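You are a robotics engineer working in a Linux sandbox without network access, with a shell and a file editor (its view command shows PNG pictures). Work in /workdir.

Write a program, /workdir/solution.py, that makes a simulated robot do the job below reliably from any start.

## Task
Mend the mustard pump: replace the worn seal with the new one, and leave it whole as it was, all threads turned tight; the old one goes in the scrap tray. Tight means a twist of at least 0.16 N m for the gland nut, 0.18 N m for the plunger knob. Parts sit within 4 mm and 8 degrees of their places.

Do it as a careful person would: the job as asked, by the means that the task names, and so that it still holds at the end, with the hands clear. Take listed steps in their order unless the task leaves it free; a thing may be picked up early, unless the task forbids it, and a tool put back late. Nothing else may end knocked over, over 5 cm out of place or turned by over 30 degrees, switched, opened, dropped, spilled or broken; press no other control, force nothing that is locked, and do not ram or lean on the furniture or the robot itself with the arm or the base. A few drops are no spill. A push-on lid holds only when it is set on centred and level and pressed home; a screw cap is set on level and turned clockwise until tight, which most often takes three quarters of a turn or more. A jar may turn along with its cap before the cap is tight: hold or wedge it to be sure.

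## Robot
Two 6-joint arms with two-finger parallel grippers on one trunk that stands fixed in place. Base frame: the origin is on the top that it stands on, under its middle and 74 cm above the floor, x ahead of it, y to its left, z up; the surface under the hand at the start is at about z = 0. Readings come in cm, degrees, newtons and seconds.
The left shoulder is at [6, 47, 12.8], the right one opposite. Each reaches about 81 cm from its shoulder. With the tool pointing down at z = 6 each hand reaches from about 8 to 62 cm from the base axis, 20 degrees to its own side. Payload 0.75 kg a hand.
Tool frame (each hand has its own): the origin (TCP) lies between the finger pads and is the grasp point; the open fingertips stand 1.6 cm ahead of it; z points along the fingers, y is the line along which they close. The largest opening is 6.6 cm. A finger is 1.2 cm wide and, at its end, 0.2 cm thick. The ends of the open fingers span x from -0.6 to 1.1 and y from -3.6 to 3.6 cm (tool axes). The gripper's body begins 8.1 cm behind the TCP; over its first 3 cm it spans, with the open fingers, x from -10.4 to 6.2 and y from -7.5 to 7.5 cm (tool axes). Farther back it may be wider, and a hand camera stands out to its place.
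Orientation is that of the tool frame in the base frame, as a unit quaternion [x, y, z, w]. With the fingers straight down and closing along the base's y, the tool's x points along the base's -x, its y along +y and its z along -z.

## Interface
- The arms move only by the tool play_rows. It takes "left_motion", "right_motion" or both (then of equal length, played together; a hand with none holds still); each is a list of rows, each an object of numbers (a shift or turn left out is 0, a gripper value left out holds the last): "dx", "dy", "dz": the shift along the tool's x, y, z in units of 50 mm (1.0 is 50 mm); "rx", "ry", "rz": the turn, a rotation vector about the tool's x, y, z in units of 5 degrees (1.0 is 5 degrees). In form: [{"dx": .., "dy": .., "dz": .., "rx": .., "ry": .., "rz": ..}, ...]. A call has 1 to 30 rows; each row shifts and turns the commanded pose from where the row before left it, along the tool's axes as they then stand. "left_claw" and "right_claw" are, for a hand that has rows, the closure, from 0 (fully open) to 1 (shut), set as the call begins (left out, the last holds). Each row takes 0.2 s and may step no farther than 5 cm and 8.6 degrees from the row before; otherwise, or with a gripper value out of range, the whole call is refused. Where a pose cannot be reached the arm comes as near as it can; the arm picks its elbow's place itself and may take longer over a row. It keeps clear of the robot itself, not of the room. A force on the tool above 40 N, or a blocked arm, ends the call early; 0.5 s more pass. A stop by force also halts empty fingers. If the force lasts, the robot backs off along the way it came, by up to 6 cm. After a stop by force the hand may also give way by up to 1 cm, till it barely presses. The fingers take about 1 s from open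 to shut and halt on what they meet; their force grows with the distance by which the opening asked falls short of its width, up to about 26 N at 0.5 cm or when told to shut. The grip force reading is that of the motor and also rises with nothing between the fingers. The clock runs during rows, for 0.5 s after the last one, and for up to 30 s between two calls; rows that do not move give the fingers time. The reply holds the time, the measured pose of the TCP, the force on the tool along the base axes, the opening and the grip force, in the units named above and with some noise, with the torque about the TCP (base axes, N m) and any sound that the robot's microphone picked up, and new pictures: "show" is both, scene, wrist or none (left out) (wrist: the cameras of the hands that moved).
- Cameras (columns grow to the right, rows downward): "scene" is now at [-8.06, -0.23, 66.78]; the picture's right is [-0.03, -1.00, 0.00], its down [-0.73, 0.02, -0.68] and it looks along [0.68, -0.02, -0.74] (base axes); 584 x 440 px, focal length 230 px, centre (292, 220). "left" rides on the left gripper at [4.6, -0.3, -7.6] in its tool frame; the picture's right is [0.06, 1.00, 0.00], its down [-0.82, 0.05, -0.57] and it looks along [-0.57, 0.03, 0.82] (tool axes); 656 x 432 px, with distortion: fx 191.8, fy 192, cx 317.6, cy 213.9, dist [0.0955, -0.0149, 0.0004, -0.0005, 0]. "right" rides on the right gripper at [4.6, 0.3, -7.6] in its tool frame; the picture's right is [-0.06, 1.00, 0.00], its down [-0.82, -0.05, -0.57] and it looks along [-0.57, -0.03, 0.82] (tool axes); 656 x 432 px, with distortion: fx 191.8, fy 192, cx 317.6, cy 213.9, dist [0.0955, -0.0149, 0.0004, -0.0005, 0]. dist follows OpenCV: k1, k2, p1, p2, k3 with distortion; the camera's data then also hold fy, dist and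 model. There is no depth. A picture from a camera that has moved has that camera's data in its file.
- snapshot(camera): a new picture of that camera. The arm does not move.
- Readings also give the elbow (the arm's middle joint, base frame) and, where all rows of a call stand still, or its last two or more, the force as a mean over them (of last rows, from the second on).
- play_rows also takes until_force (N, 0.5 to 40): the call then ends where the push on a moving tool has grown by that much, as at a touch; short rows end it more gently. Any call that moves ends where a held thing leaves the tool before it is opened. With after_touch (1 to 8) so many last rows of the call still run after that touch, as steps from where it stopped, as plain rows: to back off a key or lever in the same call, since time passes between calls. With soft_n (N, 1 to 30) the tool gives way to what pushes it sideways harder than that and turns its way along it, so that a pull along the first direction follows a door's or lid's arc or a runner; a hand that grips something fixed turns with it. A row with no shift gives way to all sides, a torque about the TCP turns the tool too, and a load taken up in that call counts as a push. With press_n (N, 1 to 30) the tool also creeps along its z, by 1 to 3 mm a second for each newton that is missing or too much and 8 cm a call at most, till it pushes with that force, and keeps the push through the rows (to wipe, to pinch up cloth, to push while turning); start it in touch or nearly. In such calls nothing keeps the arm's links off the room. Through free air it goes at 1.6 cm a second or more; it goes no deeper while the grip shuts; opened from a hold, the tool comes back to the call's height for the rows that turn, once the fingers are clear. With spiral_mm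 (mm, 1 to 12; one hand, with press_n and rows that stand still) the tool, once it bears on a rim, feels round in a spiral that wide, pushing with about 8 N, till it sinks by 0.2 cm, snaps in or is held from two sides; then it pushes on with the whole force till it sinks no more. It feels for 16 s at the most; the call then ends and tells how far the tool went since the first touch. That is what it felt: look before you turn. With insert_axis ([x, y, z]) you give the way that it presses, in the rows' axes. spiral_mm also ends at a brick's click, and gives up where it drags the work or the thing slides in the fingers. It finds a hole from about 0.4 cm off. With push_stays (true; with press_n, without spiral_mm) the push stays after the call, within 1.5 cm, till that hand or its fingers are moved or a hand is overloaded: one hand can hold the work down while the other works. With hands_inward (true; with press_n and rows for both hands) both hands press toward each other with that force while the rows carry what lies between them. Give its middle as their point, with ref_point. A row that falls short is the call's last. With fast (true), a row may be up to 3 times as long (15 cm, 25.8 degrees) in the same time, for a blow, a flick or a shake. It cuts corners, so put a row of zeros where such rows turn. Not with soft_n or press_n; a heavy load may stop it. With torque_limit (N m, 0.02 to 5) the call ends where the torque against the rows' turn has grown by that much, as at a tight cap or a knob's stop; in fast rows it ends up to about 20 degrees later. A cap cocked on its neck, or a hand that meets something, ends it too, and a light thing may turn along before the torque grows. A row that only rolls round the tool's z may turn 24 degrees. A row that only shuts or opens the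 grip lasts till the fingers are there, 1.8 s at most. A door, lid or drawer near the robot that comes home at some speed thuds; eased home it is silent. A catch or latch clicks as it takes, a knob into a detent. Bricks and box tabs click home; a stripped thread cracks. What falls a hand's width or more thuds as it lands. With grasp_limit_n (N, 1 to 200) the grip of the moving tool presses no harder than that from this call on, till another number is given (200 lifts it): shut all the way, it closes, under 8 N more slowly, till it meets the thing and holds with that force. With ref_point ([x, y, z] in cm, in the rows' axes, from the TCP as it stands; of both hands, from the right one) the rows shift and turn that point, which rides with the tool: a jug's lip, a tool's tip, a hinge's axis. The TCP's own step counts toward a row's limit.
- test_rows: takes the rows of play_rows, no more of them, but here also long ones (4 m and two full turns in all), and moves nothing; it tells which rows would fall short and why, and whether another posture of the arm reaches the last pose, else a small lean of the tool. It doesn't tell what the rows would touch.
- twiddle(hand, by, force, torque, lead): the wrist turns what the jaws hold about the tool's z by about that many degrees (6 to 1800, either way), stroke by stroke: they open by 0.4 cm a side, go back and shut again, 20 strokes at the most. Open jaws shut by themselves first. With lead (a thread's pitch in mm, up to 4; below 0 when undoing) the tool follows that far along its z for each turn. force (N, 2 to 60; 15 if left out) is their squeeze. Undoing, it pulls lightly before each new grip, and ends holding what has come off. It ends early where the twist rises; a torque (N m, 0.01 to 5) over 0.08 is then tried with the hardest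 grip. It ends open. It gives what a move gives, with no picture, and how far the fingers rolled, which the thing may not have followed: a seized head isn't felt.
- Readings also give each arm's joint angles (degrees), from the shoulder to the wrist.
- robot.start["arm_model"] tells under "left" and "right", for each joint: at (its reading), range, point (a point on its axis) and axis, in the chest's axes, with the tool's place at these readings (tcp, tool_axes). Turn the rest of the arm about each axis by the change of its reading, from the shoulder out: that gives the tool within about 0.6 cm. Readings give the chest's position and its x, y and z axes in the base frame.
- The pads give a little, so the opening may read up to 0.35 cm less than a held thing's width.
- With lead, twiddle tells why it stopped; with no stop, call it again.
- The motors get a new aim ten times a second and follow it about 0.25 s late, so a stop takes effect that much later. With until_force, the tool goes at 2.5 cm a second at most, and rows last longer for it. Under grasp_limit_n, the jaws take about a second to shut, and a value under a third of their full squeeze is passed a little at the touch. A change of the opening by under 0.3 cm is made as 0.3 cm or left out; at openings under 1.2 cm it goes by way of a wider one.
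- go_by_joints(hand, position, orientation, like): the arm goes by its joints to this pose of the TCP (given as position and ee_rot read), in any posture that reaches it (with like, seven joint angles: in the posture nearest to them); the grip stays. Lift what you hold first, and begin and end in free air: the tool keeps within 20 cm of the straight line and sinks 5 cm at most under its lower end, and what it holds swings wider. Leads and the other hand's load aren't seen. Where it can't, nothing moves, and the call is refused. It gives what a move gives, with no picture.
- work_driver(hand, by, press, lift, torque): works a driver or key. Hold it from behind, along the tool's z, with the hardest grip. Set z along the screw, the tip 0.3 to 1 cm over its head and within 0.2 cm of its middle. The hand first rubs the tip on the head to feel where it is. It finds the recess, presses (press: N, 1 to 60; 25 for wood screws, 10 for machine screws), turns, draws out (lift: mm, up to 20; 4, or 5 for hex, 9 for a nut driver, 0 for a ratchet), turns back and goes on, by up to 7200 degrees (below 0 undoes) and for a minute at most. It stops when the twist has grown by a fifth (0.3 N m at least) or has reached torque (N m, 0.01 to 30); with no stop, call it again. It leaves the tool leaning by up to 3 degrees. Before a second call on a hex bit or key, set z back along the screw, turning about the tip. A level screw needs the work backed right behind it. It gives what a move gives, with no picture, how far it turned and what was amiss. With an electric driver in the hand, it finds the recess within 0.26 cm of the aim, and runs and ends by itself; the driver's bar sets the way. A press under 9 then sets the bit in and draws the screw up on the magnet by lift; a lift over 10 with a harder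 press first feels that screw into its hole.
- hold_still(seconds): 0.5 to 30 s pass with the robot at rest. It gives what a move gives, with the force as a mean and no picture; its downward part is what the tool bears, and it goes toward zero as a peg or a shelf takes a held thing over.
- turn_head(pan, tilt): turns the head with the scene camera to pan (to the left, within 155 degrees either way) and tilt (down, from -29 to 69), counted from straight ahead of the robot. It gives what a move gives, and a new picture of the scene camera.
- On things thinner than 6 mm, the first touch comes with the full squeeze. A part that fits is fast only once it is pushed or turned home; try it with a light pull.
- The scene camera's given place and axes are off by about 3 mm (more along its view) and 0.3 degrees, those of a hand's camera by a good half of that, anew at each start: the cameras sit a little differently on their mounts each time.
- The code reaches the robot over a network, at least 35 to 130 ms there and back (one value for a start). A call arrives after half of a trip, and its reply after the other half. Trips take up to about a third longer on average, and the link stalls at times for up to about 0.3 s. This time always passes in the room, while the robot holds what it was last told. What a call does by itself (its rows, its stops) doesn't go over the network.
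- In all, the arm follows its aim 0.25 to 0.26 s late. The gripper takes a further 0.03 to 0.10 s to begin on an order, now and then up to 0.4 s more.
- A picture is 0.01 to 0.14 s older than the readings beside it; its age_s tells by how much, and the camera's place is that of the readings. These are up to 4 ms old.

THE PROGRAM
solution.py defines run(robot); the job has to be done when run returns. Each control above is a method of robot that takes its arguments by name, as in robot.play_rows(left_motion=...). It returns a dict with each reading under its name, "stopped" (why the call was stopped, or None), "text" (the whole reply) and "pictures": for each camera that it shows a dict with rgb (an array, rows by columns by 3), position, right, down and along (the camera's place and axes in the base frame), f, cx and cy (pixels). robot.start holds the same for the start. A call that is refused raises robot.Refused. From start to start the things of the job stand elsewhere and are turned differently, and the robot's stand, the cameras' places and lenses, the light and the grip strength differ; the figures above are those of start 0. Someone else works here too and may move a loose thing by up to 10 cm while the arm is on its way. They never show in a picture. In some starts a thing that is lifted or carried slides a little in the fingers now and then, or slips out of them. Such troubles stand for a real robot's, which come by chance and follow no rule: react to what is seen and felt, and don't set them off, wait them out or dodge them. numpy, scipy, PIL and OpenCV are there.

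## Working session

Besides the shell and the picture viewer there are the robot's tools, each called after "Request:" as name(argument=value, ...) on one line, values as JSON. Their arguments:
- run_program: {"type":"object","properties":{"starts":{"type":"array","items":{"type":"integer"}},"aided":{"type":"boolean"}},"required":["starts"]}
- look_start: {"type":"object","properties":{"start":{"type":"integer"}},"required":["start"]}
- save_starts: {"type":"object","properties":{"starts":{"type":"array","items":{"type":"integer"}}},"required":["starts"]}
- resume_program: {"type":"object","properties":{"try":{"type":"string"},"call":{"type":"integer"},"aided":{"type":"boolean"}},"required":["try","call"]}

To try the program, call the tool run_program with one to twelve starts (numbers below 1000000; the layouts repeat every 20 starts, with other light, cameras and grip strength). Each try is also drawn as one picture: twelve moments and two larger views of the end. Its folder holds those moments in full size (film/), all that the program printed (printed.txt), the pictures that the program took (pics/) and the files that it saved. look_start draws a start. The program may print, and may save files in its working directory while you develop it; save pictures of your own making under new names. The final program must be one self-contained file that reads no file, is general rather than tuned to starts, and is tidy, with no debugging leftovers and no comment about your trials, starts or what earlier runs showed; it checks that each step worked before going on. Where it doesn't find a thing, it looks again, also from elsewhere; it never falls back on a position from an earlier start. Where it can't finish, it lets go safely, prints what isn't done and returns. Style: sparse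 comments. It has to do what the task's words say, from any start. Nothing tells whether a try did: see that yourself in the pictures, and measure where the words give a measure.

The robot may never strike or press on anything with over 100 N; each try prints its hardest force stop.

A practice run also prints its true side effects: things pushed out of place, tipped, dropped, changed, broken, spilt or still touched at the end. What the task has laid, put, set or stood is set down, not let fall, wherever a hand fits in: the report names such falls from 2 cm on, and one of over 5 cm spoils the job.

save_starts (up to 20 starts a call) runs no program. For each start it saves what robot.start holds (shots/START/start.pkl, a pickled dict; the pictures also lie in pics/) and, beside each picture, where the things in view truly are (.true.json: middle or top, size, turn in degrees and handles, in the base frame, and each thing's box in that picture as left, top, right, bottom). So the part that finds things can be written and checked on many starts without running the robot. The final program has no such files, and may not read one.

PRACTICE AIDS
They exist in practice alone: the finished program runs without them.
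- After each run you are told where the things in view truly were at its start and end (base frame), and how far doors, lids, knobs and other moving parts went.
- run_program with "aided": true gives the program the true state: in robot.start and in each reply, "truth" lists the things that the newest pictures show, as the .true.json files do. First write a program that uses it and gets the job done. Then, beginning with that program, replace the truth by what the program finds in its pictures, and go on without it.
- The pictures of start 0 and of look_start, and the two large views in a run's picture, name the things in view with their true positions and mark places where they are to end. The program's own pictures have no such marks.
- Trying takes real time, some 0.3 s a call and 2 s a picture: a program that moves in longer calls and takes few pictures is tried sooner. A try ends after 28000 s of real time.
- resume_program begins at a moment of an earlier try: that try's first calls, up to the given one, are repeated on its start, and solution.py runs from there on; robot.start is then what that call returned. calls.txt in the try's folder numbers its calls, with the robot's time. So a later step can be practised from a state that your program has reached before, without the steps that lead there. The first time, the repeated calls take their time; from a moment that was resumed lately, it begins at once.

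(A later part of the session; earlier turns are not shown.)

```bash
cd /workdir && cat src/b_hand.py src/c_parts.py
```

```text
JOINTS = [0, 1, 3, 4, 5, 6]
PLAY = np.array([.17, .85, .45, .22, .3, .3])  # how far friction leaves each joint behind its aim
OPEN = 6.6
TIP = 1.65
FINGER_EDGE = np.array([[1.507, 1.635, -1.5], [.928, .014, 1.712], [-.08, -.01, 1.646], [-1.762, .454, -3.]])
FINGER_HULL = np.r_[FINGER_EDGE, [[2., 3.2, -4.], [2.2, 4.5, -6.], [-2.6, .7, -5.5], [-2.6, 4.5, -5.5]]]
KEYS = ('dx', 'dy', 'dz', 'rx', 'ry', 'rz')
STILL = np.zeros((1, 6))


class Trouble(Exception):
    pass


def lattice(*spans, step):
    """Points on the faces of a box."""
    P = np.stack(np.meshgrid(*(np.linspace(a, b, int((b - a) / step) + 2) for a, b in spans)), -1).reshape(-1, 3)
    return P[((P == P.min(0)) | (P == P.max(0))).any(1)]


FINGER = np.r_[lattice((-.3, 1.), (0, .3), (.6, TIP), step=1.2), lattice((-1.2, 1.4), (0, 1.2), (-1.2, -.4), step=1.4),
               lattice((-2, 1.8), (.4, 2.6), (-3.4, -2.4), step=1.5), lattice((-2.6, 2.2), (.7, 4.2), (-7, -4.6), step=1.8)]
BODY = np.r_[lattice((-10.4, 6.2), (-7.5, 7.5), (-10.5, -8.1), step=2.5), lattice((-5, 6), (-5, 5), (-24, -13), step=4)]


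class Hand:
    """One arm. Its poses are those of a model that is corrected by what its camera sees."""

    def __init__(self, robot, side):
        self.robot, self.side, self.sign = robot, side, 1 if side == 'left' else -1
        model, chest = robot.start['arm_model'][side], np.array([0, 0, robot.start['chest position'][2]])
        self.q0, self.range = np.array(model['at'])[JOINTS], np.array(model['range'], float)[JOINTS]
        self.range[4, 0] = 10  # keeps the wrist from flipping
        self.points, self.axes = np.array(model['point'])[JOINTS] + chest, unit(np.array(model['axis'])[JOINTS])
        self.base = self.points[0] * FLAT
        self.p0 = np.array(model['tcp']) + chest
        self.R0 = Rotation.from_matrix(np.array(model['tool_axes']).T).as_matrix()
        self.mount = np.array([4.66, -.28 * self.sign, -7.57])
        self.mount_R = Rotation.from_euler('zyx', (90 - 4.2 * self.sign, -35, -2.42 * self.sign), degrees=True).as_matrix()
        self.fix = np.zeros(12)  # joint offsets, shift and turn of the camera
        self.sag = np.zeros(6)
        self.load = None
        self.take(robot.start)
        self.drop_aim()

    def chain(self, q):
        R, t, points, axes = np.eye(3), np.zeros(3), [], []
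        for point, axis, turn in zip(self.points, self.axes, q - self.q0):
            points.append(R @ point + t)
            axes.append(R @ axis)
            Q = rot(axis * turn)
            t, R = t + R @ (point - Q @ point), R @ Q
        return R @ self.p0 + t, R @ self.R0, np.array(points), np.array(axes)

    def pose(self, q):
        return self.chain(q + self.fix[:6])[:2]

    def jacobian(self, q):
        p, R, points, axes = self.chain(q)
        return p, R, np.vstack([np.radians(np.cross(axes, p - points).T), axes.T])

    def solve(self, p, along, roll, q):
        """Joint angles near q that put the TCP at p with the fingers pointing along; None if out of reach."""
        q = np.r_[q[:5], roll]
        for _ in range(20):
            at, R, J = self.jacobian(q + self.fix[:6])
            e = np.r_[p - at, R[:, :2].T @ np.degrees(np.cross(R[:, 2], along))]
            if abs(e).max() < 3e-3:
                return q
            J = np.vstack([J[:3], R[:, :2].T @ J[3:]])[:, :5]
            step = np.linalg.solve(J.T @ J + 1e-4 * np.eye(5), J.T @ e)
            q[:5] += step * min(1, 25 / abs(step).max())
            q[:5] = np.clip(q[:5], self.range[:5, 0] + 3, self.range[:5, 1] - 2)
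        return None

    def posture(self, p, along=-UP, roll=0.):
        out = p - self.base
        yaw = self.q0[0] + self.axes[0, 2] * np.degrees(np.arctan2(out[1], out[0]) - self.heading())
        return self.solve(p, along, roll, np.array([yaw, 20, 95, 0, 70, 0]))

    def heading(self):
        out = self.points[4] - self.base
        return np.arctan2(out[1], out[0])

    def rolled(self, q, x):
        """q with the roll that brings the tool's x nearest to x; None if the wrist does not go so far."""
        if q is not None:
            R = self.pose(q)[1]
            roll = (q[5] - self.sign * np.degrees(np.arctan2(R[:, 1] @ x, R[:, 0] @ x)) + 180) % 360 - 180
            if abs(roll) < 168:
                return np.r_[q[:5], roll]

    def take(self, reply):
        self.reply = reply
        q = np.array(reply[self.side + '_joint angles'])[JOINTS]
        p, R, J = self.jacobian(q)
        read = Rotation.from_quat(reply[self.side + '_ee_rot']).as_matrix()
        Jw = J.T * np.array([100, 100, 100, 15, 15, 15.]) ** 2
        e = np.r_[reply[self.side + '_position'] - p, rotvec(read @ R.T)]
        self.q = q + np.linalg.solve(Jw @ J + 900 * np.eye(6), Jw @ e)
        self.p, self.R = self.pose(self.q)
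        self.width = reply[self.side + '_grip_width']
        return reply

    def drop_aim(self):
        self.lag = np.zeros(6)
        self.aim = self.chain(self.q + self.sag)[:2]

    def play(self, rows, width=None, **options):
        """Plays rows of shifts (cm) and turns (degrees) along the tool's axes."""
        options[self.side + '_motion'] = [dict(zip(KEYS, (np.array(row) / 5).tolist())) for row in rows]
        if width is not None:
            options[self.side + '_claw'] = float(np.clip(1 - width / OPEN, 0, 1))
        reply = self.take(self.robot.play_rows(**options))
        for row in rows:
            p, R = self.aim
            self.aim = p + R @ row[:3], R @ rot(row[3:])
        if reply['stopped']:
            self.drop_aim()
        part = self.load
        if part and self.width < part.width - .7:
            self.load, part.centre = None, self.p * FLAT
            raise Trouble(f'the {part.name} slipped out of the fingers')
        if reply['stopped'] and 'torque_limit' not in options:
            raise Trouble(f'the {self.side} arm was stopped: {reply["stopped"]}')
        return reply

    def follow(self, path, touching=False):
        """Plays a joint path, aiming ahead of each joint by its friction."""
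        lag, anchor, (p, R), rows = self.lag, self.q, self.aim, []
        for q in path:
            moves = abs(q - anchor) > .3 * PLAY
            lag, anchor = np.where(moves, PLAY * np.sign(q - anchor), lag), np.where(moves, q, anchor)
            p1, R1 = self.chain(q + lag + self.sag)[:2]
            for left in range(int(max(np.linalg.norm(p1 - p) / 4.8, np.linalg.norm(rotvec(R.T @ R1)) / 8.4)) + 1, 0, -1):
                rows.append(np.r_[R.T @ (p1 - p), rotvec(R.T @ R1)] / left)
                p, R = p + R @ rows[-1][:3], R @ rot(rows[-1][3:])
        for i in range(0, len(rows), 30):
            self.play(rows[i:i + 30])
        behind = path[-1] + lag - self.q
        self.lag = np.clip(behind, -1.5 * PLAY, 1.5 * PLAY)
        if not touching:
            self.sag = self.sag + behind - self.lag

    def line(self, q, end, step=3.):
        """Joint path from q to end, with the TCP on a straight line; None if part of it is out of reach."""
        (p0, R0), (p1, R1) = self.pose(q), self.pose(end)
        swing = abs(end[5] - q[5]) + abs(end[0] - q[0]) + angle(R0[:, 2], R1[:, 2])
        n, path = int(max(np.linalg.norm(p1 - p0) / step, swing / 7)) + 1, [q]
        for t in np.arange(1, n + 1) / n:
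            along = unit(R0[:, 2] * (1 - t) + R1[:, 2] * t)
            path.append(self.solve(p0 + (p1 - p0) * t, along, q[5] + (end[5] - q[5]) * t, path[-1]))
            if path[-1] is None:
                return None
        return path[1:]

    def move(self, p, along=-UP, roll=None, step=3., touching=False):
        end = self.solve(p, along, self.q[5] if roll is None else roll, self.q)
        if end is None:
            raise Trouble(f'the {self.side} hand does not reach {np.round(p, 1)}')
        self.follow(self.line(self.q, end, step) or [end], touching)

    def settle(self, p, along=-UP, roll=None, within=.08, step=1.5):
        roll = self.q[5] if roll is None else roll
        for _ in range(4):
            self.move(p, along, roll, step)
            e = self.R.T @ (p - self.p)
            if np.hypot(*e[:2]) < within and abs(e[2]) < .2:
                break

    def spin(self, roll):
        """Rolls the wrist alone."""
        turn = (roll - self.q[5]) * -self.sign
        n = int(abs(turn) // 23) + 1
        self.play([[0, 0, 0, 0, 0, turn / n]] * n)

    def shut(self, force):
        self.play(STILL, 0, grasp_limit_n=force)

    def open(self, width):
        self.load = None
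        self.play(STILL, width)

    def outline(self, width):
        """Points on the hand and on what it holds, in the tool frame."""
        finger = FINGER + [0, width / 2, 0]
        held = [self.load.points(*self.load.held)] if self.load else []
        return np.concatenate([finger, finger * [1, -1, 1], BODY] + held)

    def camera(self, q, fix):
        p, R = self.chain(q + fix[:6])[:2]
        return R @ self.mount_R @ rot(fix[9:12]), p + R @ (self.mount + fix[6:9])

    def look(self):
        reply = self.play(STILL, show='wrist')
        view = View(reply['pictures'][self.side], *self.camera(self.q, self.fix))
        fingers = [self.p + ((FINGER_HULL + [0, self.width / 2, 0]) * [1, side, 1]) @ self.R.T for side in (-1, 1)]
        view.q, view.free = self.q, ~view.shadow(fingers, 3)
        return view

    def find_mount(self, reply):
        """Finds how the camera sits on the hand from the outline of the open fingers."""
        view = View(reply['pictures'][self.side], self.mount_R, self.mount)
        P, T = [], []
        for side in (-1, 1):
            corners = (FINGER_EDGE + [0, OPEN / 2, 0]) * [1, side, 1]
            for a, b, n in zip(corners, corners[1:], (16, 8, 20)):
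                P.append(np.linspace(a, b, n + 4)[2:-2])
                T.append(np.tile(side * (b - a), (n, 1)))
        P, T, x = np.concatenate(P), np.concatenate(T), np.zeros(3)
        for reach in (12, 10, 8, 6, 4, 3, 2, 2):
            uv = view.project(P - x)
            n = unit(view.project(P + .001 * T - x) - uv)[:, ::-1] * [-1, 1]
            offset, weight = find_edges(view, 'dark', uv, n, reach)
            x = refine(lambda x: ((view.project(P - x) - uv) * n).sum(1) - offset, x, np.full(3, .25), weight, reach / 4, 2)
        found = np.mean((abs(offset) < .7) & (weight > .3)) > .6
        self.mount = self.mount + x * found
        return found

    def calibrate(self, fits, foot):
        """Corrects the arm model so that the upright pump stands in one place in all these views."""
        def residual(x):
            out, c = [], foot + np.r_[x[12:], 0]
            for fit in fits:
                (R, t), (P, uv, n) = self.camera(fit.view.q, x), fit.points
                out.append(((fit.view.pixels((c + P @ basis(UP, t - c).T - t) @ R) - uv) * n).sum(1))
            return np.concatenate(out)

        sigma = np.array([1.2, .8, 1.2, 2, 2, 2, .03, .03, .05, .25, .25, .25, .5, .5])
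        x = refine(residual, np.zeros(14), sigma, .3, 30)
        x = refine(residual, x, sigma, .3, 1)
        self.misfit = np.mean(abs(residual(x)) > 1.5)
        if self.misfit > .15:
            raise Trouble('the views of the pump do not agree')
        self.fix = x[:12]
        self.p, self.R = self.pose(self.q)
        return foot + np.r_[x[12:], 0]


LID_Z, ROD_TOP = 10.4, 20.8
JAR = Shape([(5.7, 0, 10)], [('near', 5.7, 0, 'dark')])
LID = Shape([(6, -.5, 0)], [('far', 6, 0, 'grey')])
NUT_TOP = Shape([(2.15, 0, 3.8)], [('all', 2.14, 3.8, 'dark')])
KNOB = Shape([(2.05, 0, 1.7), (1.89, 1.7, 2.02)],
             [('back', 1.89, 2.02, 'yellow'), ('far', 2.05, 1.7, 'yellow'), ('near', 2.05, .04, 'yellow'),
              ('side', 2.05, (0, 1.7), 'yellow')])


def cylinder(r, h, channel, hole=0.):
    edges = [('top', r, h, channel), ('bottom', r, 0, channel), ('side', r, (0, h), channel)]
    return Shape([(r, 0, h)], edges + [('all', -hole, z, channel) for z in (0, h) if hole])


class Part:
    """A part of the pump. Its foot belongs at the height seat; with a thread, it comes loose at the height free."""

    def __init__(self, name, shape, colour, seat, force, pitch=0., free=0., mounted=None):
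        self.name, self.shape, self.colour, self.mounted = name, shape, colour, mounted or shape
        self.seat, self.force, self.pitch, self.free = seat, force, pitch, free or seat
        self.radius, self.height, self.width = shape.radius, shape.height, 2 * shape.radius - .07
        self.hold = 2.6 if self.height > 3 else 1.9  # height of the TCP above its foot
        self.level = seat  # None while it is off the pump
        self.centre, self.axis = None, UP  # where it was last seen off the pump
        self.held = None  # its centre and axis in the tool frame

    def points(self, centre, axis, margin=0.):
        return rims(self.radius + margin, -self.height / 2 - margin, self.height / 2 + margin, centre, axis)

    def rise(self, axis):
        """Height of its centre above what it rests on."""
        return self.height / 2 * abs(axis[2]) + self.radius * np.hypot(axis[0], axis[1])

    def fit(self, view, centre, axis, **options):
        fit = Fit(view, [self.shape], centre - axis * self.height / 2, axis, **options)
        return fit.at(self.height / 2), fit.axis, fit.share[0] * min(1, fit.count[0] / 15)

    def overlap(self, view, mask, centre, axis):
        """How well its outline in this pose matches a patch of the picture."""
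        shadow = view.shadow([self.points(centre, axis)]) & view.free
        return (shadow & mask).sum() / ((shadow | mask).sum() + 1)
```

```bash
cd /workdir && cat src/d_table.py src/e_job.py
```

```text
def disc(r):
    return cv2.getStructuringElement(cv2.MORPH_ELLIPSE, (2 * int(r / CELL) + 1,) * 2)


def distance(cells):
    return CELL * (distance_transform_edt(~cells) - distance_transform_edt(cells))


def sample(field, P):
    return map_coordinates(field, ((np.atleast_2d(P) - GROUND[0, 0])[:, :2] / CELL).T, order=1, mode='nearest')


def from_above(view, mask, z=0.):
    return cv2.remap(mask.astype(np.uint8), view.project(GROUND + z * UP).astype(np.float32), None, cv2.INTER_NEAREST)


def beside(across, above):
    """Distance from an upright body, from the distances to its side and to its top."""
    return np.hypot(np.maximum(across, 0), np.maximum(above, 0)) + np.minimum(np.maximum(across, above), 0)


class Table:
    """What stands on the table and where there is room."""

    def __init__(self):
        self.pump, self.spout, self.tray, self.tray_axes = None, None, None, None

    def pump_bodies(self):
        bodies = [rims(6.3, 0, LID_Z + .3, self.pump), rims(2.5, LID_Z, ROD_TOP + 1.6, self.pump)]
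        if self.spout is not None:
            bodies.append(rims(1, 4, 11.3, self.pump + 12 * UP, self.spout))
        return bodies

    def find_pump(self, view):
        """Finds the pump by its lid, a grey disc with bare table around it."""
        inner, outer = disc(5.5).astype(np.float32), disc(8.5) - np.pad(disc(6.5), int(2 / CELL)).astype(np.float32)
        steel = from_above(view, view.mask('grey') & ~view.mask('black'), LID_Z).astype(np.float32)
        wood = from_above(view, view.mask('wood'), LID_Z).astype(np.float32)
        score = cv2.filter2D(steel, -1, inner / inner.sum()) * cv2.filter2D(wood, -1, outer / outer.sum())
        score *= (GROUND[..., 0] > 8) & (abs(GROUND[..., 1]) < 40)
        foot = GROUND[np.unravel_index(score.argmax(), score.shape)]
        if score.max() < .3:
            return False
        self.pump = Fit(view, [JAR, LID], foot, UP, [0, LID_Z], np.array([.7, .7, .1]), .1).foot * FLAT
        return True

    def find_spout(self, views):
        turns = np.radians(np.arange(0, 360, 2))
        ways = np.c_[np.cos(turns), np.sin(turns), 0 * turns]
        score = np.zeros(len(ways))
        for view in views:
            for r in (6.5, 7.5, 8.5, 9.5):
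                for side, weight in ((0, 2), (1, -1), (-1, -1)):
                    uv = view.project(self.pump + r * ways + side * np.cross(UP, ways) + 12.6 * UP)
                    u, v = np.clip(uv.round().astype(int), 0, [view.w - 1, view.h - 1]).T
                    score += weight * np.where(view.sees(uv), view.mask('grey')[v, u], .5)
        self.spout = ways[score.argmax()]

    def find_tray(self, view):
        _, labels, stats, _ = cv2.connectedComponentsWithStats(view.mask('red').astype(np.uint8))
        for i in np.argsort(-stats[1:, 4])[:3] + 1:
            P = view.on_plane(np.argwhere(labels == i)[:, ::-1], 2.)
            middle, sides, turn = cv2.minAreaRect(P[:, :2].astype(np.float32))
            if abs(min(sides) - 11) < 2.5 and abs(max(sides) - 15) < 2.5:
                self.tray, self.tray_axes = np.r_[middle, 0], rot((turn + 90 * (sides[0] < sides[1])) * UP)
                return True
        return False

    def map(self, view):
        """Whatever is not bare table is taken to be tall if it is large."""
        wood, red = from_above(view, view.mask('wood')), from_above(view, view.mask('red'))
        behind = from_above(view, view.shadow(self.pump_bodies(), 1))
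        taken = 1 - cv2.morphologyEx(wood, cv2.MORPH_CLOSE, disc(.5))
        other = cv2.morphologyEx(taken & ~behind & ~cv2.dilate(red, disc(2)) & 1, cv2.MORPH_CLOSE, disc(1))
        tall = (cv2.dilate(cv2.morphologyEx(other, cv2.MORPH_OPEN, disc(4.5)), disc(3)) & other) > 0
        self.tall, self.bare = distance(tall), distance((taken | behind) > 0)

    def in_tray(self, P):
        """How far inside the tray's wall these points are."""
        return (np.array([7.2, 5.2]) - abs((P - self.tray) @ self.tray_axes)[..., :2]).min(-1)

    def floor(self, p):
        if np.linalg.norm((p - self.pump) * FLAT) < 5.7:
            return LID_Z
        return .4 * (self.in_tray(p) > 0)

    def clearance(self, P, parts=()):
        """Distance of each point from the nearest thing."""
        Q, z = P - self.pump, P[:, 2]
        r = np.hypot(Q[:, 0], Q[:, 1])
        gaps = [beside(sample(self.tall, P), z - 27), beside(r - 6, z - LID_Z), beside(r - 1.6, z - 12.7),
                beside(r - .6, z - ROD_TOP), beside(abs(self.in_tray(P)) - .3, z - 2.5)]
        if self.spout is None:
            gaps.append(beside(r - 11, z - 13.2))
        else:
            gaps.append(beside(np.linalg.norm(Q * FLAT - np.clip(Q @ self.spout, 4, 10.2)[:, None] * self.spout, axis=1) - .6,
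                               np.maximum(z - 13.2, 8.5 - z)))
        for part in parts:
            if part.level is not None:
                gaps.append(beside(r - part.radius, z - part.level - part.height))
            elif part.centre is not None:
                reach = np.hypot(part.radius, part.height / 2)
                gaps.append(np.linalg.norm(P - part.centre, axis=1) - reach)
        return np.min(gaps, 0)


ABOVE_ROD = ROD_TOP + 2.8
STROKE = 320
PAD = np.array([.3, 0, 1.3])  # middle of the flat of the finger pads


def heading(degrees):
    return rot(degrees * UP)[:, 0]


def frame(jaws, lean):
    """Tool axes for fingers that close along jaws and lean about that line."""
    return rot(jaws * lean) @ np.stack([np.cross(UP, jaws), jaws, -UP], 1)


class Job:
    def __init__(self, robot):
        self.robot, self.table = robot, Table()
        self.hands = [Hand(robot, 'left'), Hand(robot, 'right')]
        self.knob = Part('plunger knob', cylinder(2.05, 2., 'yellow'), 'yellow', 19.3, 20, .125, 20.05, KNOB)
        self.spring = Part('spring', cylinder(1.08, 4., 'grey'), 'grey', 15.3, 12)
        self.nut = Part('gland nut', cylinder(2.14, 3.8, 'dark'), 'black', 11.5, 20, .2, 12.7, NUT_TOP)
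        self.bush = Part('bush', cylinder(1.25, 1.2, 'white'), 'white', 13.7, 12)
        self.worn = Part('worn seal', cylinder(1.35, 1., 'ochre'), 'ochre', 12.7, 12)
        self.seal = Part('new seal', cylinder(1.35, 1., 'blue'), 'blue', 12.7, 12)
        self.seal.level = None
        self.parts = [self.worn, self.seal, self.bush, self.nut, self.spring, self.knob]
        self.worker, self.active = None, None

    # Getting about

    def other(self, hand):
        return self.hands[hand is self.hands[0]]

    def gap(self, hand, q, points, ignore=None):
        p, R = hand.pose(q)
        P = p + points @ R.T
        return self.table.clearance(P, [part for part in self.parts if part not in (ignore, hand.load)]).min(), P[:, 2].min()

    def travel(self, hand, end):
        """Goes to a posture by the way that keeps clearest of everything."""
        if end is None:
            raise Trouble(f'the {hand.side} hand does not reach there')
        if self.active is not hand:
            self.go_home()
            self.active = hand
        points, (p1, R1) = hand.outline(hand.width), hand.pose(end)

        def over(p, along, roll, z):
            for back in (0, 4, 8, 12):
                q = hand.posture(p * FLAT + z * UP + back * unit(hand.base - p * FLAT), along if z < 15 else -UP, roll)
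                if q is not None:
                    return q

        ways = [[]]
        for z in (9, 16, 24):
            first = [over(hand.p, hand.R[:, 2], hand.q[5], z)] if z > hand.p[2] + 1 else []
            last = [over(p1, R1[:, 2], end[5], z)] if z > p1[2] + 1 else []
            ways += [first + last] + [first, last] * bool(first and last)
        ways += [[over(p1, R1[:, 2], end[5], hand.p[2])], [over(hand.p, hand.R[:, 2], hand.q[5], p1[2])]]
        best = np.inf, None
        for way in ways:
            path = [hand.q]
            for q in way + [end]:
                leg = q is not None and hand.line(path[-1], q)
                if not leg:
                    break
                path += leg
            else:
                cost = len(path) + sum(4 * max(0, 3 - min(self.gap(hand, q, points))) ** 2 for q in path[1:])
                if cost < best[0]:
                    best = cost, path[1:]
                if cost == len(path) and not way:
                    break
        if best[1] is None:
            raise Trouble(f'no way for the {hand.side} hand')
        hand.follow(best[1])

    def home(self, hand):
        return hand.posture(hand.base + [20, 0, 33])

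    def go_home(self):
        hand = self.active
        if hand:
            self.travel(hand, self.home(hand))
            self.active = None

    def over_pump(self, hand, roll, z=ABOVE_ROD, aside=0.):
        q = hand.posture(self.table.pump + z * UP, roll=roll)
        if q is not None and aside:
            q = hand.posture(self.table.pump + z * UP - aside * hand.pose(q)[1][:, 0], roll=roll)
        self.travel(hand, q)

    def facing(self, hand, p, target):
        """Posture at p from which the hand's camera looks toward the target."""
        for off in (0, 15, -15):
            q = hand.rolled(hand.posture(p), rot(off * UP) @ (p - target))
            if q is not None:
                return q

    # Looking

    def survey(self):
        self.go_home()
        for tilt in (58, 48, 68):
            view = View(self.robot.turn_head(pan=0, tilt=tilt)['pictures']['scene'])
            if self.table.find_pump(view) and self.table.find_tray(view):
                self.table.map(view)
                return view
        raise Trouble('the pump and the tray are not to be seen')

    def calibrate(self, hand):
        table, fits = self.table, []

        def shot(nut):
            fit = Fit(hand.look(), [JAR, LID, nut, KNOB], table.pump, UP, [0, LID_Z, self.nut.seat, self.knob.seat], 1, 5,
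                      search=25)
            if np.sort(fit.share)[-2] < .5:
                raise Trouble('the pump is not where it was')
            fits.append(fit)

        for x, y, z in ((-6, 22, 26), (-6, 21, 12)) + ((-12, 14, 20),) * (hand is not self.worker):
            p = table.pump + [x, y * hand.sign, z]
            self.travel(hand, self.facing(hand, p, table.pump))
            shot(self.nut.shape)
        if hand is self.worker:
            for roll in (-120, 0, 120):
                self.over_pump(hand, roll, 25)
                shot(NUT_TOP)
        foot = hand.calibrate(fits, table.pump)
        if hand is self.worker:
            table.pump = foot
            for fit in fits:
                fit.view.R, fit.view.t = hand.camera(fit.view.q, hand.fix)
            table.find_spout([fit.view for fit in fits])

    def prepare(self):
        for hand in self.hands:
            hand.find_mount(self.robot.start)
            hand.follow(hand.line(hand.q, self.home(hand), 4))
        view = self.survey()
        self.worker = min(self.hands, key=lambda hand: np.linalg.norm(hand.base - self.table.pump))
        self.spot_part(view, self.seal)
        self.calibrate(self.other(self.worker))
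        self.calibrate(self.worker)

    def see_pump(self, view, part=None):
        """Finds the pump's axis anew, and the height of a threaded part on it."""
        hand, table = self.worker, self.table
        shown = [p for p in (self.nut, self.knob) if p.level is not None]
        blockers = [(p.shape, table.pump + p.level * UP, UP) for p in (self.spring,) if p.level is not None]
        if hand.load:
            centre, axis = hand.p + hand.R @ hand.load.held[0], hand.R @ hand.load.held[1]
            blockers.append((hand.load.shape, centre - axis * hand.load.height / 2, axis))
        fit = Fit(view, [LID] + [p.mounted for p in shown], table.pump, UP, [LID_Z] + [p.level for p in shown],
                  np.array([.5, .5, .08]), .25, [0] + [.3 * (p is part) for p in shown], 10, blockers)
        if fit.share[0] < .4:
            raise Trouble('the pump is not where it was')
        table.pump = fit.at(fit.levels[-1] + 2) * FLAT
        if part in shown:
            if fit.share[-1] < .35:
                raise Trouble(f'the {part.name} is not seen on the pump')
            part.level = fit.levels[-1] + fit.foot[2]
        return fit

    def see_load(self, hand, view):
        """Finds how the part sits in the fingers; False if it is not seen clearly."""
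        part = hand.load
        centre, axis, share = part.fit(view, hand.p + hand.R @ part.held[0], hand.R @ part.held[1], shift=.25, tilt=3, search=14)
        if share > .45:
            part.held = hand.R.T @ (centre - hand.p), hand.R.T @ axis
        return share > .45

    def spot_part(self, view, part, within=200.):
        """Places on the table where a picture shows something like the part, the nearest to its last place first."""
        table = self.table
        known = [p.points(p.centre, p.axis, .7) for p in self.parts if p is not part and p.level is None and p.centre is not None]
        mask = view.mask(part.colour) & ~view.shadow(table.pump_bodies() + known, 1)
        places = [p for p in patches(view, mask, part.shape, part.height / 2) if sample(table.tall, p) > -1]
        if part.centre is not None:
            places.sort(key=lambda p: np.linalg.norm(p - part.centre))
            places = [p for p in places if np.linalg.norm(p - part.centre) < within]
        if places:
            part.centre = places[0]
        return places

    def examine(self, view, part):
        """Finds the pose of a loose part in a close picture."""
        for p in [part.centre] + self.spot_part(view, part, 14)[:2]:
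            p = p * FLAT + (self.table.floor(p) + part.height / 2) * UP
            centre, axis, share = part.fit(view, p, UP, shift=np.array([.6, .6, .25]), tilt=.5, search=14)
            if share > .5:
                part.centre, part.axis = centre, UP
                return True
        return False

    # Picking up and setting down

    def grasp(self, hand, part):
        """The best posture for taking a loose part, and its cost."""
        floor, best = part.centre[2] - part.rise(part.axis), (np.inf, None)
        points = hand.outline(part.width + 1.6)
        for turn in range(0, 360, 20):
            R = frame(heading(turn), 0)
            p = part.centre * FLAT + (floor + part.hold) * UP - R[:, 0] * PAD[0] * (not part.pitch)
            q = hand.rolled(hand.posture(p), R[:, 0])
            if q is not None and hand.solve(p - 5 * R[:, 2], R[:, 2], q[5], q) is not None:
                cost = max(0, 3 - self.gap(hand, q, points, part)[0]) ** 2 + abs(q[5] - hand.q[5]) / 200
                if cost < best[0]:
                    best = cost, q
        return best

    def close_on(self, hand, part, centre, axis):
        hand.shut(part.force)
        if abs(hand.width - part.width) > .3:
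            width = hand.width
            hand.open(min(part.width + 1.6, OPEN))
            raise Trouble(f'the fingers closed to {width} cm, which is not the {part.name}')
        hand.load, part.held = part, (hand.R.T @ (centre - hand.p) * [1, 0, 1], hand.R.T @ axis)

    def pick(self, hand, part):
        for _ in range(4):
            q, before = self.grasp(hand, part)[1], part.centre
            if q is None:
                return False
            p, R = hand.pose(q)
            hover = p - R[:, 2] * (part.height + 3)
            self.travel(hand, hand.solve(hover, R[:, 2], q[5], q))
            if abs(hand.width - part.width - 1.6) > .3:
                hand.open(part.width + 1.6)
            if not self.examine(hand.look(), part):
                part.centre = None
                return False
            if np.linalg.norm(part.centre - before) < 1.5:
                break
        else:
            return False
        p = p + part.centre - before
        hand.move(p - R[:, 2] * (part.height + .3), R[:, 2], q[5])
        hand.settle(p, R[:, 2], q[5], within=.12, step=1)
        self.close_on(hand, part, part.centre, part.axis)
        part.centre = None
        hand.move(hand.p + 4 * UP, R[:, 2], step=1.5)
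        return True

    def free_spot(self, hand, part, users):
        """The best posture for standing the held part where all these hands can take it."""
        table = self.table
        P = GROUND[::3, ::3].reshape(-1, 3)
        from_pump = np.linalg.norm(P - table.pump, axis=1)
        cost = 4 * np.maximum(0, 5 - sample(table.bare, P)) ** 2 + .3 * np.maximum(0, 13 - sample(table.tall, P)) ** 2
        cost += np.maximum(0, 16 - from_pump) ** 2 * .4 + .15 * from_pump
        for user in users:
            out = np.linalg.norm(P - user.base, axis=1)
            cost += np.maximum(0, abs(out - 38) - 12) ** 2 * .15 + 100 * (out > 57)
        for p in self.parts:
            if p is not part and p.level is None and p.centre is not None:
                cost += 2 * np.maximum(0, 9 - np.linalg.norm(P - p.centre * FLAT, axis=1)) ** 2
        choices = [(cost[i] + more, P[i], q) for i in np.argsort(cost)[:30:2] for more, q in [self.stance(hand, part, P[i])]]
        return min(choices, key=lambda c: c[0])[1:]

    def stance(self, hand, part, spot):
        """The best posture for standing the held part on a spot, and its cost."""
        points, best = hand.outline(part.width + 1.6), (np.inf, None)
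        for turn in range(0, 360, 30):
            R = frame(heading(turn), 0)
            q = hand.rolled(hand.posture(self.touch_down(part, spot, R)), R[:, 0])
            if q is not None:
                cost = 3 * max(0, 3.5 - self.gap(hand, q, points)[0]) ** 2 + abs(q[5]) / 150
                if cost < best[0]:
                    best = cost, q
        return best

    def touch_down(self, part, spot, R):
        """Place of the TCP at which the held part, or else a fingertip, meets the spot."""
        centre, axis = R @ part.held[0], R @ part.held[1]
        tips = (FINGER_EDGE[1:3] @ R.T)[:, 2].min()
        return spot - centre * FLAT - min(centre[2] - part.rise(axis), tips) * UP

    def set_down(self, hand, spot, q):
        part = hand.load
        if q is None:
            raise Trouble(f'no place for the {part.name}')
        p, R = hand.pose(q)
        along = R[:, 2]
        self.travel(hand, hand.solve(p + 4 * UP, along, q[5], q))
        self.see_load(hand, hand.look())
        p = self.touch_down(part, spot, R)
        hand.settle(p + .7 * UP, along, q[5], within=.4)
        hand.move(p - .4 * UP, along, q[5], step=.4, touching=True)
        hand.move(hand.p, along, touching=True)
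        part.centre, part.axis = hand.p + hand.R @ part.held[0], hand.R @ part.held[1]
        hand.open(part.width + 1.6)
        hand.move(hand.p - along * (part.height + 3), along, step=1.5)
        if not self.examine(hand.look(), part):
            raise Trouble(f'the {part.name} is not where it was set down')

    def search(self, part):
        if not self.spot_part(self.survey(), part):
            raise Trouble(f'the {part.name} is not to be found')

    def fetch(self, hand, part):
        """Ends with the part upright in this hand."""
        for _ in range(6):
            if part.centre is None:
                self.search(part)
            taker = min(self.hands, key=lambda h: self.grasp(h, part)[0] + 8 * (h is not hand))
            if self.pick(taker, part):
                if taker is hand:
                    return
                self.set_down(taker, *self.free_spot(taker, part, self.hands))
        raise Trouble(f'could not take up the {part.name}')

    # At the pump

    def take_hold(self, part, roll, force=None):
        hand = self.worker
        if np.linalg.norm((hand.p - self.table.pump) * FLAT) > 1:
            self.over_pump(hand, roll, max(ABOVE_ROD, part.level + part.height + 2.5 * (part is self.knob)))
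        if hand.width < part.width + 1 or hand.width > part.width + 2:
            hand.open(part.width + 1.5)
        if abs(hand.q[5] - roll) > 5:
            hand.spin(roll)
        clear = part.level + part.height + 2.2
        if hand.p[2] > clear + 2:
            hand.move(self.table.pump + clear * UP, roll=roll)
        self.see_pump(hand.look(), part)
        hand.settle(self.table.pump + (part.level + part.hold) * UP, roll=roll)
        self.close_on(hand, part, self.table.pump + (part.level + part.height / 2) * UP, UP)

    def stroke(self, part, way, **options):
        """Turns the held part along its thread, clockwise for way = 1."""
        turn = way * STROKE / 14
        return self.worker.play([[0, 0, part.pitch * turn / 360, 0, 0, turn]] * 14, **options)

    def unscrew(self, part):
        hand, pump = self.worker, self.table.pump
        due = (part.free - part.level) / part.pitch * 360
        for n in range(1, 13):
            self.take_hold(part, -STROKE / 2 * hand.sign)
            self.stroke(part, -1)
            part.level = min(part.level + part.pitch * STROKE / 360, part.free)
            if n * STROKE > due + 40 and part.level > part.free - .3:
                p = hand.p
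                hand.move(p + 1.3 * UP, step=.4, touching=True)
                if hand.p[2] > p[2] + .7:
                    return
                hand.move(p, touching=True)
            hand.open(part.width + 1.4)
        raise Trouble(f'the {part.name} does not come loose')

    def take_off(self, part):
        hand = self.worker
        if part.pitch:
            self.unscrew(part)
        else:
            self.take_hold(part, 0.)
        part.level = None
        top = self.table.pump + (ROD_TOP + part.hold + .9) * UP
        hand.move(top, step=.8)
        if hand.p[2] < top[2] - .3:
            hand.settle(top, within=.3)

    def remove(self, part):
        hand = self.worker
        if part.level is not None:
            self.take_off(part)
        else:
            self.fetch(hand, part)
        if part is not self.worn:
            self.set_down(hand, *self.free_spot(hand, part, [hand]))

    def scrap(self, part):
        table = self.table
        hand = min(self.hands, key=lambda h: np.linalg.norm(h.base - table.tray))
        if self.worker.load and hand is not self.worker:
            self.set_down(self.worker, *self.free_spot(self.worker, part, self.hands))
        if not hand.load:
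            self.fetch(hand, part)
        spot = table.tray + .4 * UP
        self.set_down(hand, spot, self.stance(hand, part, spot)[1])

    def put_on(self, part):
        """Lowers the held part over the rod as far as it goes without turning."""
        hand, table = self.worker, self.table
        roll = STROKE / 2 * hand.sign
        self.over_pump(hand, roll, ROD_TOP + part.hold + 1.2, aside=4.5)
        view = hand.look()
        self.see_load(hand, view)
        self.see_pump(view)
        foot = part.held[0] - part.held[1] * part.height / 2

        def at(level):
            return table.pump + level * UP - hand.R @ foot

        hand.move(at(ROD_TOP + 1.1), roll=roll)
        hand.settle(at(ROD_TOP + .5), roll=roll, within=.05)
        levels = np.linspace(ROD_TOP + .5, part.free - .3, int((ROD_TOP - part.free) / 1.5) + 2)[1:]
        for level in levels:
            for wiggle in (.12, .25, .4, None):
                hand.move(at(level), roll=roll, step=.5, touching=True)
                if hand.p[2] < at(max(level + .5, part.free + .3))[2]:
                    break
                if wiggle is None:
                    raise Trouble(f'the {part.name} does not go over the rod')
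                down = at(level) * FLAT + (hand.p[2] - .7) * UP
                hand.follow([hand.solve(down + wiggle * heading(turn), -UP, roll, hand.q) for turn in range(0, 400, 30)], True)
        part.level = part.free
        hand.move(hand.p, touching=True)

    def install(self, part):
        hand = self.worker
        if part.level is None:
            self.fetch(hand, part)
            self.put_on(part)
            hand.open(part.width + 1.4)
        if part.pitch:
            self.screw_on(part)
        hand.move(self.table.pump + (ABOVE_ROD + 1) * UP, step=1.5)

    def screw_on(self, part):
        hand = self.worker
        for n in range(10):
            self.take_hold(part, STROKE / 2 * hand.sign)
            hand.move(hand.p - .3 * UP, touching=True)
            reply = self.stroke(part, 1, torque_limit=.15)
            hand.open(part.width + 1.4)
            if reply['stopped']:
                break
```

```bash
cd /workdir && cat dev/mk.sh dev/dbg.py dev/trace.py dev/y1.py dev/y2.py dev/y3.py dev/off.py dev/mont.py; ls runs; df -h /workdir | tail -1
```

```text
#!/bin/bash
cd /workdir; cat src/[a-z]_*.py dev/dbg.py "$@" > solution.py
import pickle as _pk, time as _time
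np.set_printoptions(precision=2, suppress=True, linewidth=170)
_F = open('dbg.txt', 'w', buffering=1)
LOG = []
VIEWS = []
def dbg(*a): _F.write(' '.join(str(x) for x in a) + '\n')
_STD = ('time_s', 'left_', 'right_', 'chest', 'head', 'left joints', 'right joints', 'stops so far')
def extra(r): return ' | '.join(l for l in r['text'].split('\n') if not l.startswith(_STD))
class Spy:
    def __init__(s, robot): s.r = robot; s.start = robot.start; s.Refused = robot.Refused; LOG.append(robot.start)
    def __getattr__(s, k):
        f = getattr(s.r, k)
        def g(**kw):
            r = f(**kw); LOG.append(r)
            e = extra(r)
            if r['stopped'] or (e and k != 'snapshot' and not kw.get('show')): dbg('   !', len(LOG) - 1, k, r['stopped'], e[:300])
            return r
        return g
def truth(name):
    for r in LOG[::-1]:
        for t in r.get('truth', []):
            if 'centre' in t and name in t['name']: return t
def say(H, text='', *names):
    r = H.reply
    dbg(len(LOG) - 1, H.side[0], 't', r['time_s'], text, 'p', H.p, 'tilt', np.degrees(H.R[:2, 2]), 'roll %.0f' % H.q[5], 'w', H.width, r[H.side + "_grasp_force"], 'F', r[H.side + '_force'], 'Tz', r[H.side + '_torque'][2])
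    for t in r.get('truth', []):
        if 'centre' in t and any(n in t['name'] for n in names): dbg('        ', t['name'], t['centre'], 'yaw', t['yaw'], 'tilt', t['tilt'], t['foot_top_z'])
def draw(view, fits, box=None, s=3):
    im = cv2.resize(view.rgb.astype(np.uint8)[..., ::-1], None, fx=s, fy=s, interpolation=cv2.INTER_CUBIC)
    cs, _ = cv2.findContours(cv2.resize(view.free.astype(np.uint8), None, fx=s, fy=s, interpolation=0), cv2.RETR_LIST, cv2.CHAIN_APPROX_NONE); cv2.drawContours(im, cs, -1, (255, 0, 255), 1)
    for f in fits:
        if f is None or not hasattr(f, 'uv'): continue
        for (u, v), ok in zip(f.uv, f.good): cv2.circle(im, (int((u + .5) * s), int((v + .5) * s)), 1, (0, 255, 0) if ok else (0, 0, 255), -1)
    if box: im = im[int(box[1] * s):int(box[3] * s), int(box[0] * s):int(box[2] * s)]
    return im
def tile(ims, cols, out='/tmp/m.png'):
    h = max(i.shape[0] for i in ims); w = max(i.shape[1] for i in ims)
    ims = [cv2.copyMakeBorder(i, 0, h - i.shape[0], 0, w - i.shape[1], 0) for i in ims]
    while len(ims) % cols: ims.append(ims[0] * 0)
    cv2.imwrite(out, np.vstack([np.hstack(ims[i:i + cols]) for i in range(0, len(ims), cols)]))
_look = Hand.look
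def _look2(s):
    v = _look(s); v.n = len(LOG) - 1
    VIEWS.append(dict(n=v.n, side=s.side, R=v.R, t=v.t, p=s.p, tR=s.R, q=s.q, w=s.width)); return v
Hand.look = _look2
def dump(**kw): _pk.dump(dict(log=LOG, views=VIEWS, **kw), open('log.pkl', 'wb'))
def _short(a):
    if isinstance(a, Part): return a.name
    if isinstance(a, Hand): return a.side
    if isinstance(a, View): return 'view%s' % getattr(a, 'n', '')
    if isinstance(a, Fit): return 'Fit(%s tilt %s lv %s share %s)' % (a.foot, np.degrees(a.axis[:2]), a.levels, a.share)
    if isinstance(a, (tuple, list)): return '(' + ', '.join(_short(x) for x in a) + ')'
    if isinstance(a, dict): return 'reply'
    if isinstance(a, float): return '%.2f' % a
    return str(a)
_depth = [0]
JOB = []
def _tr(name):
    t = truth(name.split()[0] if name != 'plunger knob' else 'knob') if name != 'spring' else truth('spring')
    return '' if not t else ' T%s/%s/%s' % (t['centre'], t['tilt'], t['yaw'])
def trace(cls, name, enter=False, hand=True):
    f = getattr(cls, name)
    def g(s, *a, **k):
        if enter: dbg(' ' * _depth[0] + '> %s %s' % (name, _short(a)))
        _depth[0] += 1
        try: r = f(s, *a, **k)
        except Trouble as e:
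            _depth[0] -= 1; dbg(' ' * _depth[0] + '!! %s: %s' % (name, e)); raise
        _depth[0] -= 1
        if not enter:
            H = s if isinstance(s, Hand) else (s.active or s.hands[0]) if isinstance(s, Job) else None
            parts = [x for x in a if isinstance(x, Part)] or ([H.load] if H and H.load else [])
            ex = ''
            for p in parts:
                ex += ' [%s]' % ('held %s %s' % (p.held[0], np.degrees(p.held[1][:2]).round(0)) if H and H.load is p else 'lv %.2f' % p.level if p.level is not None else 'at %s %s' % (p.centre, p.axis)) + _tr(p.name)
            if H and hand: ex += ' p %s r %.0f w %s Fz %s Tz %s' % (H.p, H.q[5], H.width, H.reply[H.side + '_force'][2], H.reply[H.side + '_torque'][2])
            dbg(' ' * _depth[0] + '%d t%.0f %s%s -> %s%s' % (len(LOG) - 1, LOG[-1]['time_s'], name, _short([x for x in a if not isinstance(x, (Part, Hand))]), _short(r) if r is not None else '', ex))
        return r
    setattr(cls, name, g)
for _n in ('survey', 'calibrate', 'pick', 'set_down', 'search', 'fetch', 'take_off', 'remove', 'scrap', 'put_on', 'install', 'screw_on'): trace(Job, _n, True)
for _n in ('see_pump', 'see_load', 'examine', 'free_spot'): trace(Job, _n, hand=False)
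for _n in ('stroke', 'close_on'): trace(Job, _n)
trace(Hand, 'open')
_cal = Hand.calibrate
def _cal2(s, fits, foot):
    try: r = _cal(s, fits, foot); return r
    finally: dbg('  cal', s.side, s.fix, 'misfit %.3f' % s.misfit, [f.share for f in fits])
Hand.calibrate = _cal2
_move = Hand.move
def _move2(s, p, *a, **k):
    _move(s, p, *a, **k)
    if k.get('touching'): dbg(' ' * _depth[0] + '%d touch to %s err %s Fz %s' % (len(LOG) - 1, p, s.p - p, s.reply[s.side + '_force'][2]))
Hand.move = _move2
def state(job):
    out = dict(table=job.table, worker=job.worker and job.worker.side, active=job.active and job.active.side, n=len(LOG) - 1,
               parts=[{k: v for k, v in p.__dict__.items() if k not in ('shape', 'mounted')} for p in job.parts],
               hands=[{k: (v.name if k == 'load' and v else v) for k, v in h.__dict__.items() if k not in ('robot', 'reply')} for h in job.hands])
    out['table'] = {k: v for k, v in job.table.__dict__.items()}
    return out
def checkpoint(job, name): _pk.dump(state(job), open('cp_%s.pkl' % name.replace(' ', '_'), 'wb')); dbg('== checkpoint', name, 'call', len(LOG) - 1)
def restore(robot, path):
    d = _pk.load(open(path, 'rb'))
    class Rb: start = _pk.load(open('/workdir/shots/0/start.pkl', 'rb'))
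    job = Job(Rb); job.robot = robot; job.table.__dict__.update(d['table'])
    for p, s in zip(job.parts, d['parts']): p.__dict__.update(s)
    for h, s in zip(job.hands, d['hands']):
        h.__dict__.update(s); h.robot = robot; h.take(robot.start)
        h.load = next((p for p in job.parts if p.name == s['load']), None)
    job.worker, job.active = (next((h for h in job.hands if h.side == d[k]), None) for k in ('worker', 'active'))
    return job
def run(robot):
    robot = Spy(robot); job = Job(robot)
    try:
        job.prepare(); dbg('pump', job.table.pump, job.table.spout, 'seal', job.seal.centre)
        steps = [(job.remove, p) for p in (job.knob, job.spring, job.nut, job.bush, job.worn)] + [(job.scrap, job.worn)]
        steps += [(job.install, p) for p in (job.seal, job.bush, job.nut, job.spring, job.knob)]
        for step, p in steps:
            checkpoint(job, '%d' % steps.index((step, p)))
            step(p)
        job.go_home()
    except Trouble as e: print(e)
    finally: dump()
def run(robot):
    robot = Spy(robot); job = restore(robot, '/workdir/runs/023_start22/cp_9.pkl'); H = job.worker; part = job.nut
    def rep(t):
        r = H.reply; n, p = truth('gland'), truth('pump')
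        dbg(t, 'roll %.1f' % H.q[5], 'Tz', r['left_torque'][2], 'Fz', r['left_force'][2], 'nut', n['yaw'], n['centre'], 'pump', p['yaw'], p['centre'], 'w', H.width)
    try:
        job.take_hold(part, 100.); H.look(); rep('grip')
        for i in range(12):
            H.play([[0, 0, 0, 0, 0, 2.]]); H.look(); rep('step')
        H.open(5.6); H.look(); rep('open')
        job.take_hold(part, 100.); H.move(H.p - 2 * UP, touching=True); H.look(); rep('press')
        for i in range(12):
            H.play([[0, 0, 0, 0, 0, 3.]]); H.look(); rep('step')
    finally: dump()
def again(H, p, roll, back, gain, n=4):
    end = H.solve(p, -UP, roll, H.q); up = H.solve(p + back * UP, -UP, roll, end) - end
    way = -np.sign(up + 1e-9); way[[0, 3, 5]] = 1
    up = -way * np.maximum(abs(up), np.array([.3, .7, .9, .35, .5, 0]))
    errs = []
    for i in range(n):
        s0 = H.sag.copy()
        H.follow((H.line(H.q, end + up, 1.5) if i == 0 else [end + up]) + [end + up, end + up / 2, end], True)
        e = H.p - p; errs.append([np.hypot(*e[:2]), e[2]])
        H.sag = s0 + (1 if i == 0 else gain) * (end - H.q); H.lag = way * PLAY
    return errs
def run(robot):
    robot = Spy(robot); job = Job(robot); rng = np.random.default_rng(0)
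    for h in job.hands: h.follow(h.line(h.q, job.home(h), 4))
    H = job.hands[0]; res = {}
    for k in range(8):
        for m in ('A', 'B1', 'B.6'):
            z = [22, 15, 4, 22][k % 4]; r = 50 if z > 5 else 38; a = np.radians(rng.uniform(-10, 15))
            p = H.base + r * np.array([np.cos(a), np.sin(a), 0]) + z * UP
            H.move(p + [rng.uniform(-6, 0), rng.uniform(-5, 5), 2.5], roll=0.)
            if m == 'A':
                errs = []
                for i in range(4): H.move(p, step=1.5); e = H.p - p; errs.append([np.hypot(*e[:2]), e[2]])
            else: errs = again(H, p, 0., .6, float(m[1:]))
            res.setdefault(m, []).append(errs)
    for m, e in res.items(): e = np.array(e); print(m); print(np.c_[e[:, :, 0], e[:, :, 1]]); print('rms', np.sqrt((e ** 2).mean(0)).T)
# offline use: from off import *
import os, sys, pickle, glob
os.chdir('/tmp')
for _f in sorted(glob.glob('/workdir/src/[a-z]_*.py')) + ['/workdir/dev/dbg.py']: exec(compile(open(_f).read(), _f, 'exec'))
class Run:
    def __init__(s, name):
        d = pickle.load(open(glob.glob(f'/workdir/runs/{name}*/log.pkl')[0], 'rb')); s.d = d; s.log = d['log']; s.meta = {m['n']: m for m in d['views']}
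    def view(s, n):
        m = s.meta[n]; v = View(s.log[n]['pictures'][m['side']], m['R'], m['t']); v.q = m['q']; v.p, v.tR, v.width, v.n = m['p'], m['tR'], m['w'], n
        v.free = ~v.shadow([m["p"] + ((FINGER_HULL + [0, m["w"] / 2, 0]) * [1, side, 1]) @ m["tR"].T for side in (-1, 1)], 3)
        return v
    def truth(s, n, name):
        for r in s.log[n::-1]:
            for t in r.get('truth', []):
                if 'centre' in t and name in t['name']: return t
def label(im, t):
    im = im.copy(); cv2.putText(im, str(t), (3, 16), 0, 0.55, (0, 0, 0), 3); cv2.putText(im, str(t), (3, 16), 0, 0.55, (0, 255, 0), 1); return im
import sys, cv2, numpy as np
# mont.py out cols scale [x0,y0,x1,y1|all] files...
out,cols,sc,crop=sys.argv[1],int(sys.argv[2]),float(sys.argv[3]),sys.argv[4]
ims=[]
for f in sys.argv[5:]:
    a=cv2.imread(f)
    if crop!='all':
        x0,y0,x1,y1=map(int,crop.split(',')); a=a[y0:y1,x0:x1]
    a=cv2.resize(a,None,fx=sc,fy=sc,interpolation=cv2.INTER_CUBIC if sc>1 else cv2.INTER_AREA)
    t=f.split('/'); t=(t[1][:14]+' ' if len(t)>2 else '')+t[-1][:-4]
    cv2.putText(a,t,(3,14),0,0.45,(0,0,0),3);cv2.putText(a,t,(3,14),0,0.45,(0,255,0),1)
    ims.append(a)
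h=max(i.shape[0] for i in ims);w=max(i.shape[1] for i in ims)
ims=[cv2.copyMakeBorder(i,0,h-i.shape[0],0,w-i.shape[1],0) for i in ims]
while len(ims)%cols: ims.append(ims[0]*0)
cv2.imwrite(out,np.vstack([np.hstack(ims[i:i+cols]) for i in range(0,len(ims),cols)]))
002_start0
003_start0
004_start0
004_start8
005_start0
006_start0
007_start0
008_start0
008_start11
008_start8
009_start0
010_start0
011_start0
012_start0
013_start3
014_start11
014_start2
014_start3
014_start8
015_start3
016_start3
017_start3
018_start3
019_start3
020_start3
021_start20
021_start21
021_start22
021_start23
021_start24
021_start25
021_start26
021_start27
021_start28
021_start29
022_start22
023_start22
024_start22
025_start23
/dev/vda        252G  2.3G   79G   3% /
```

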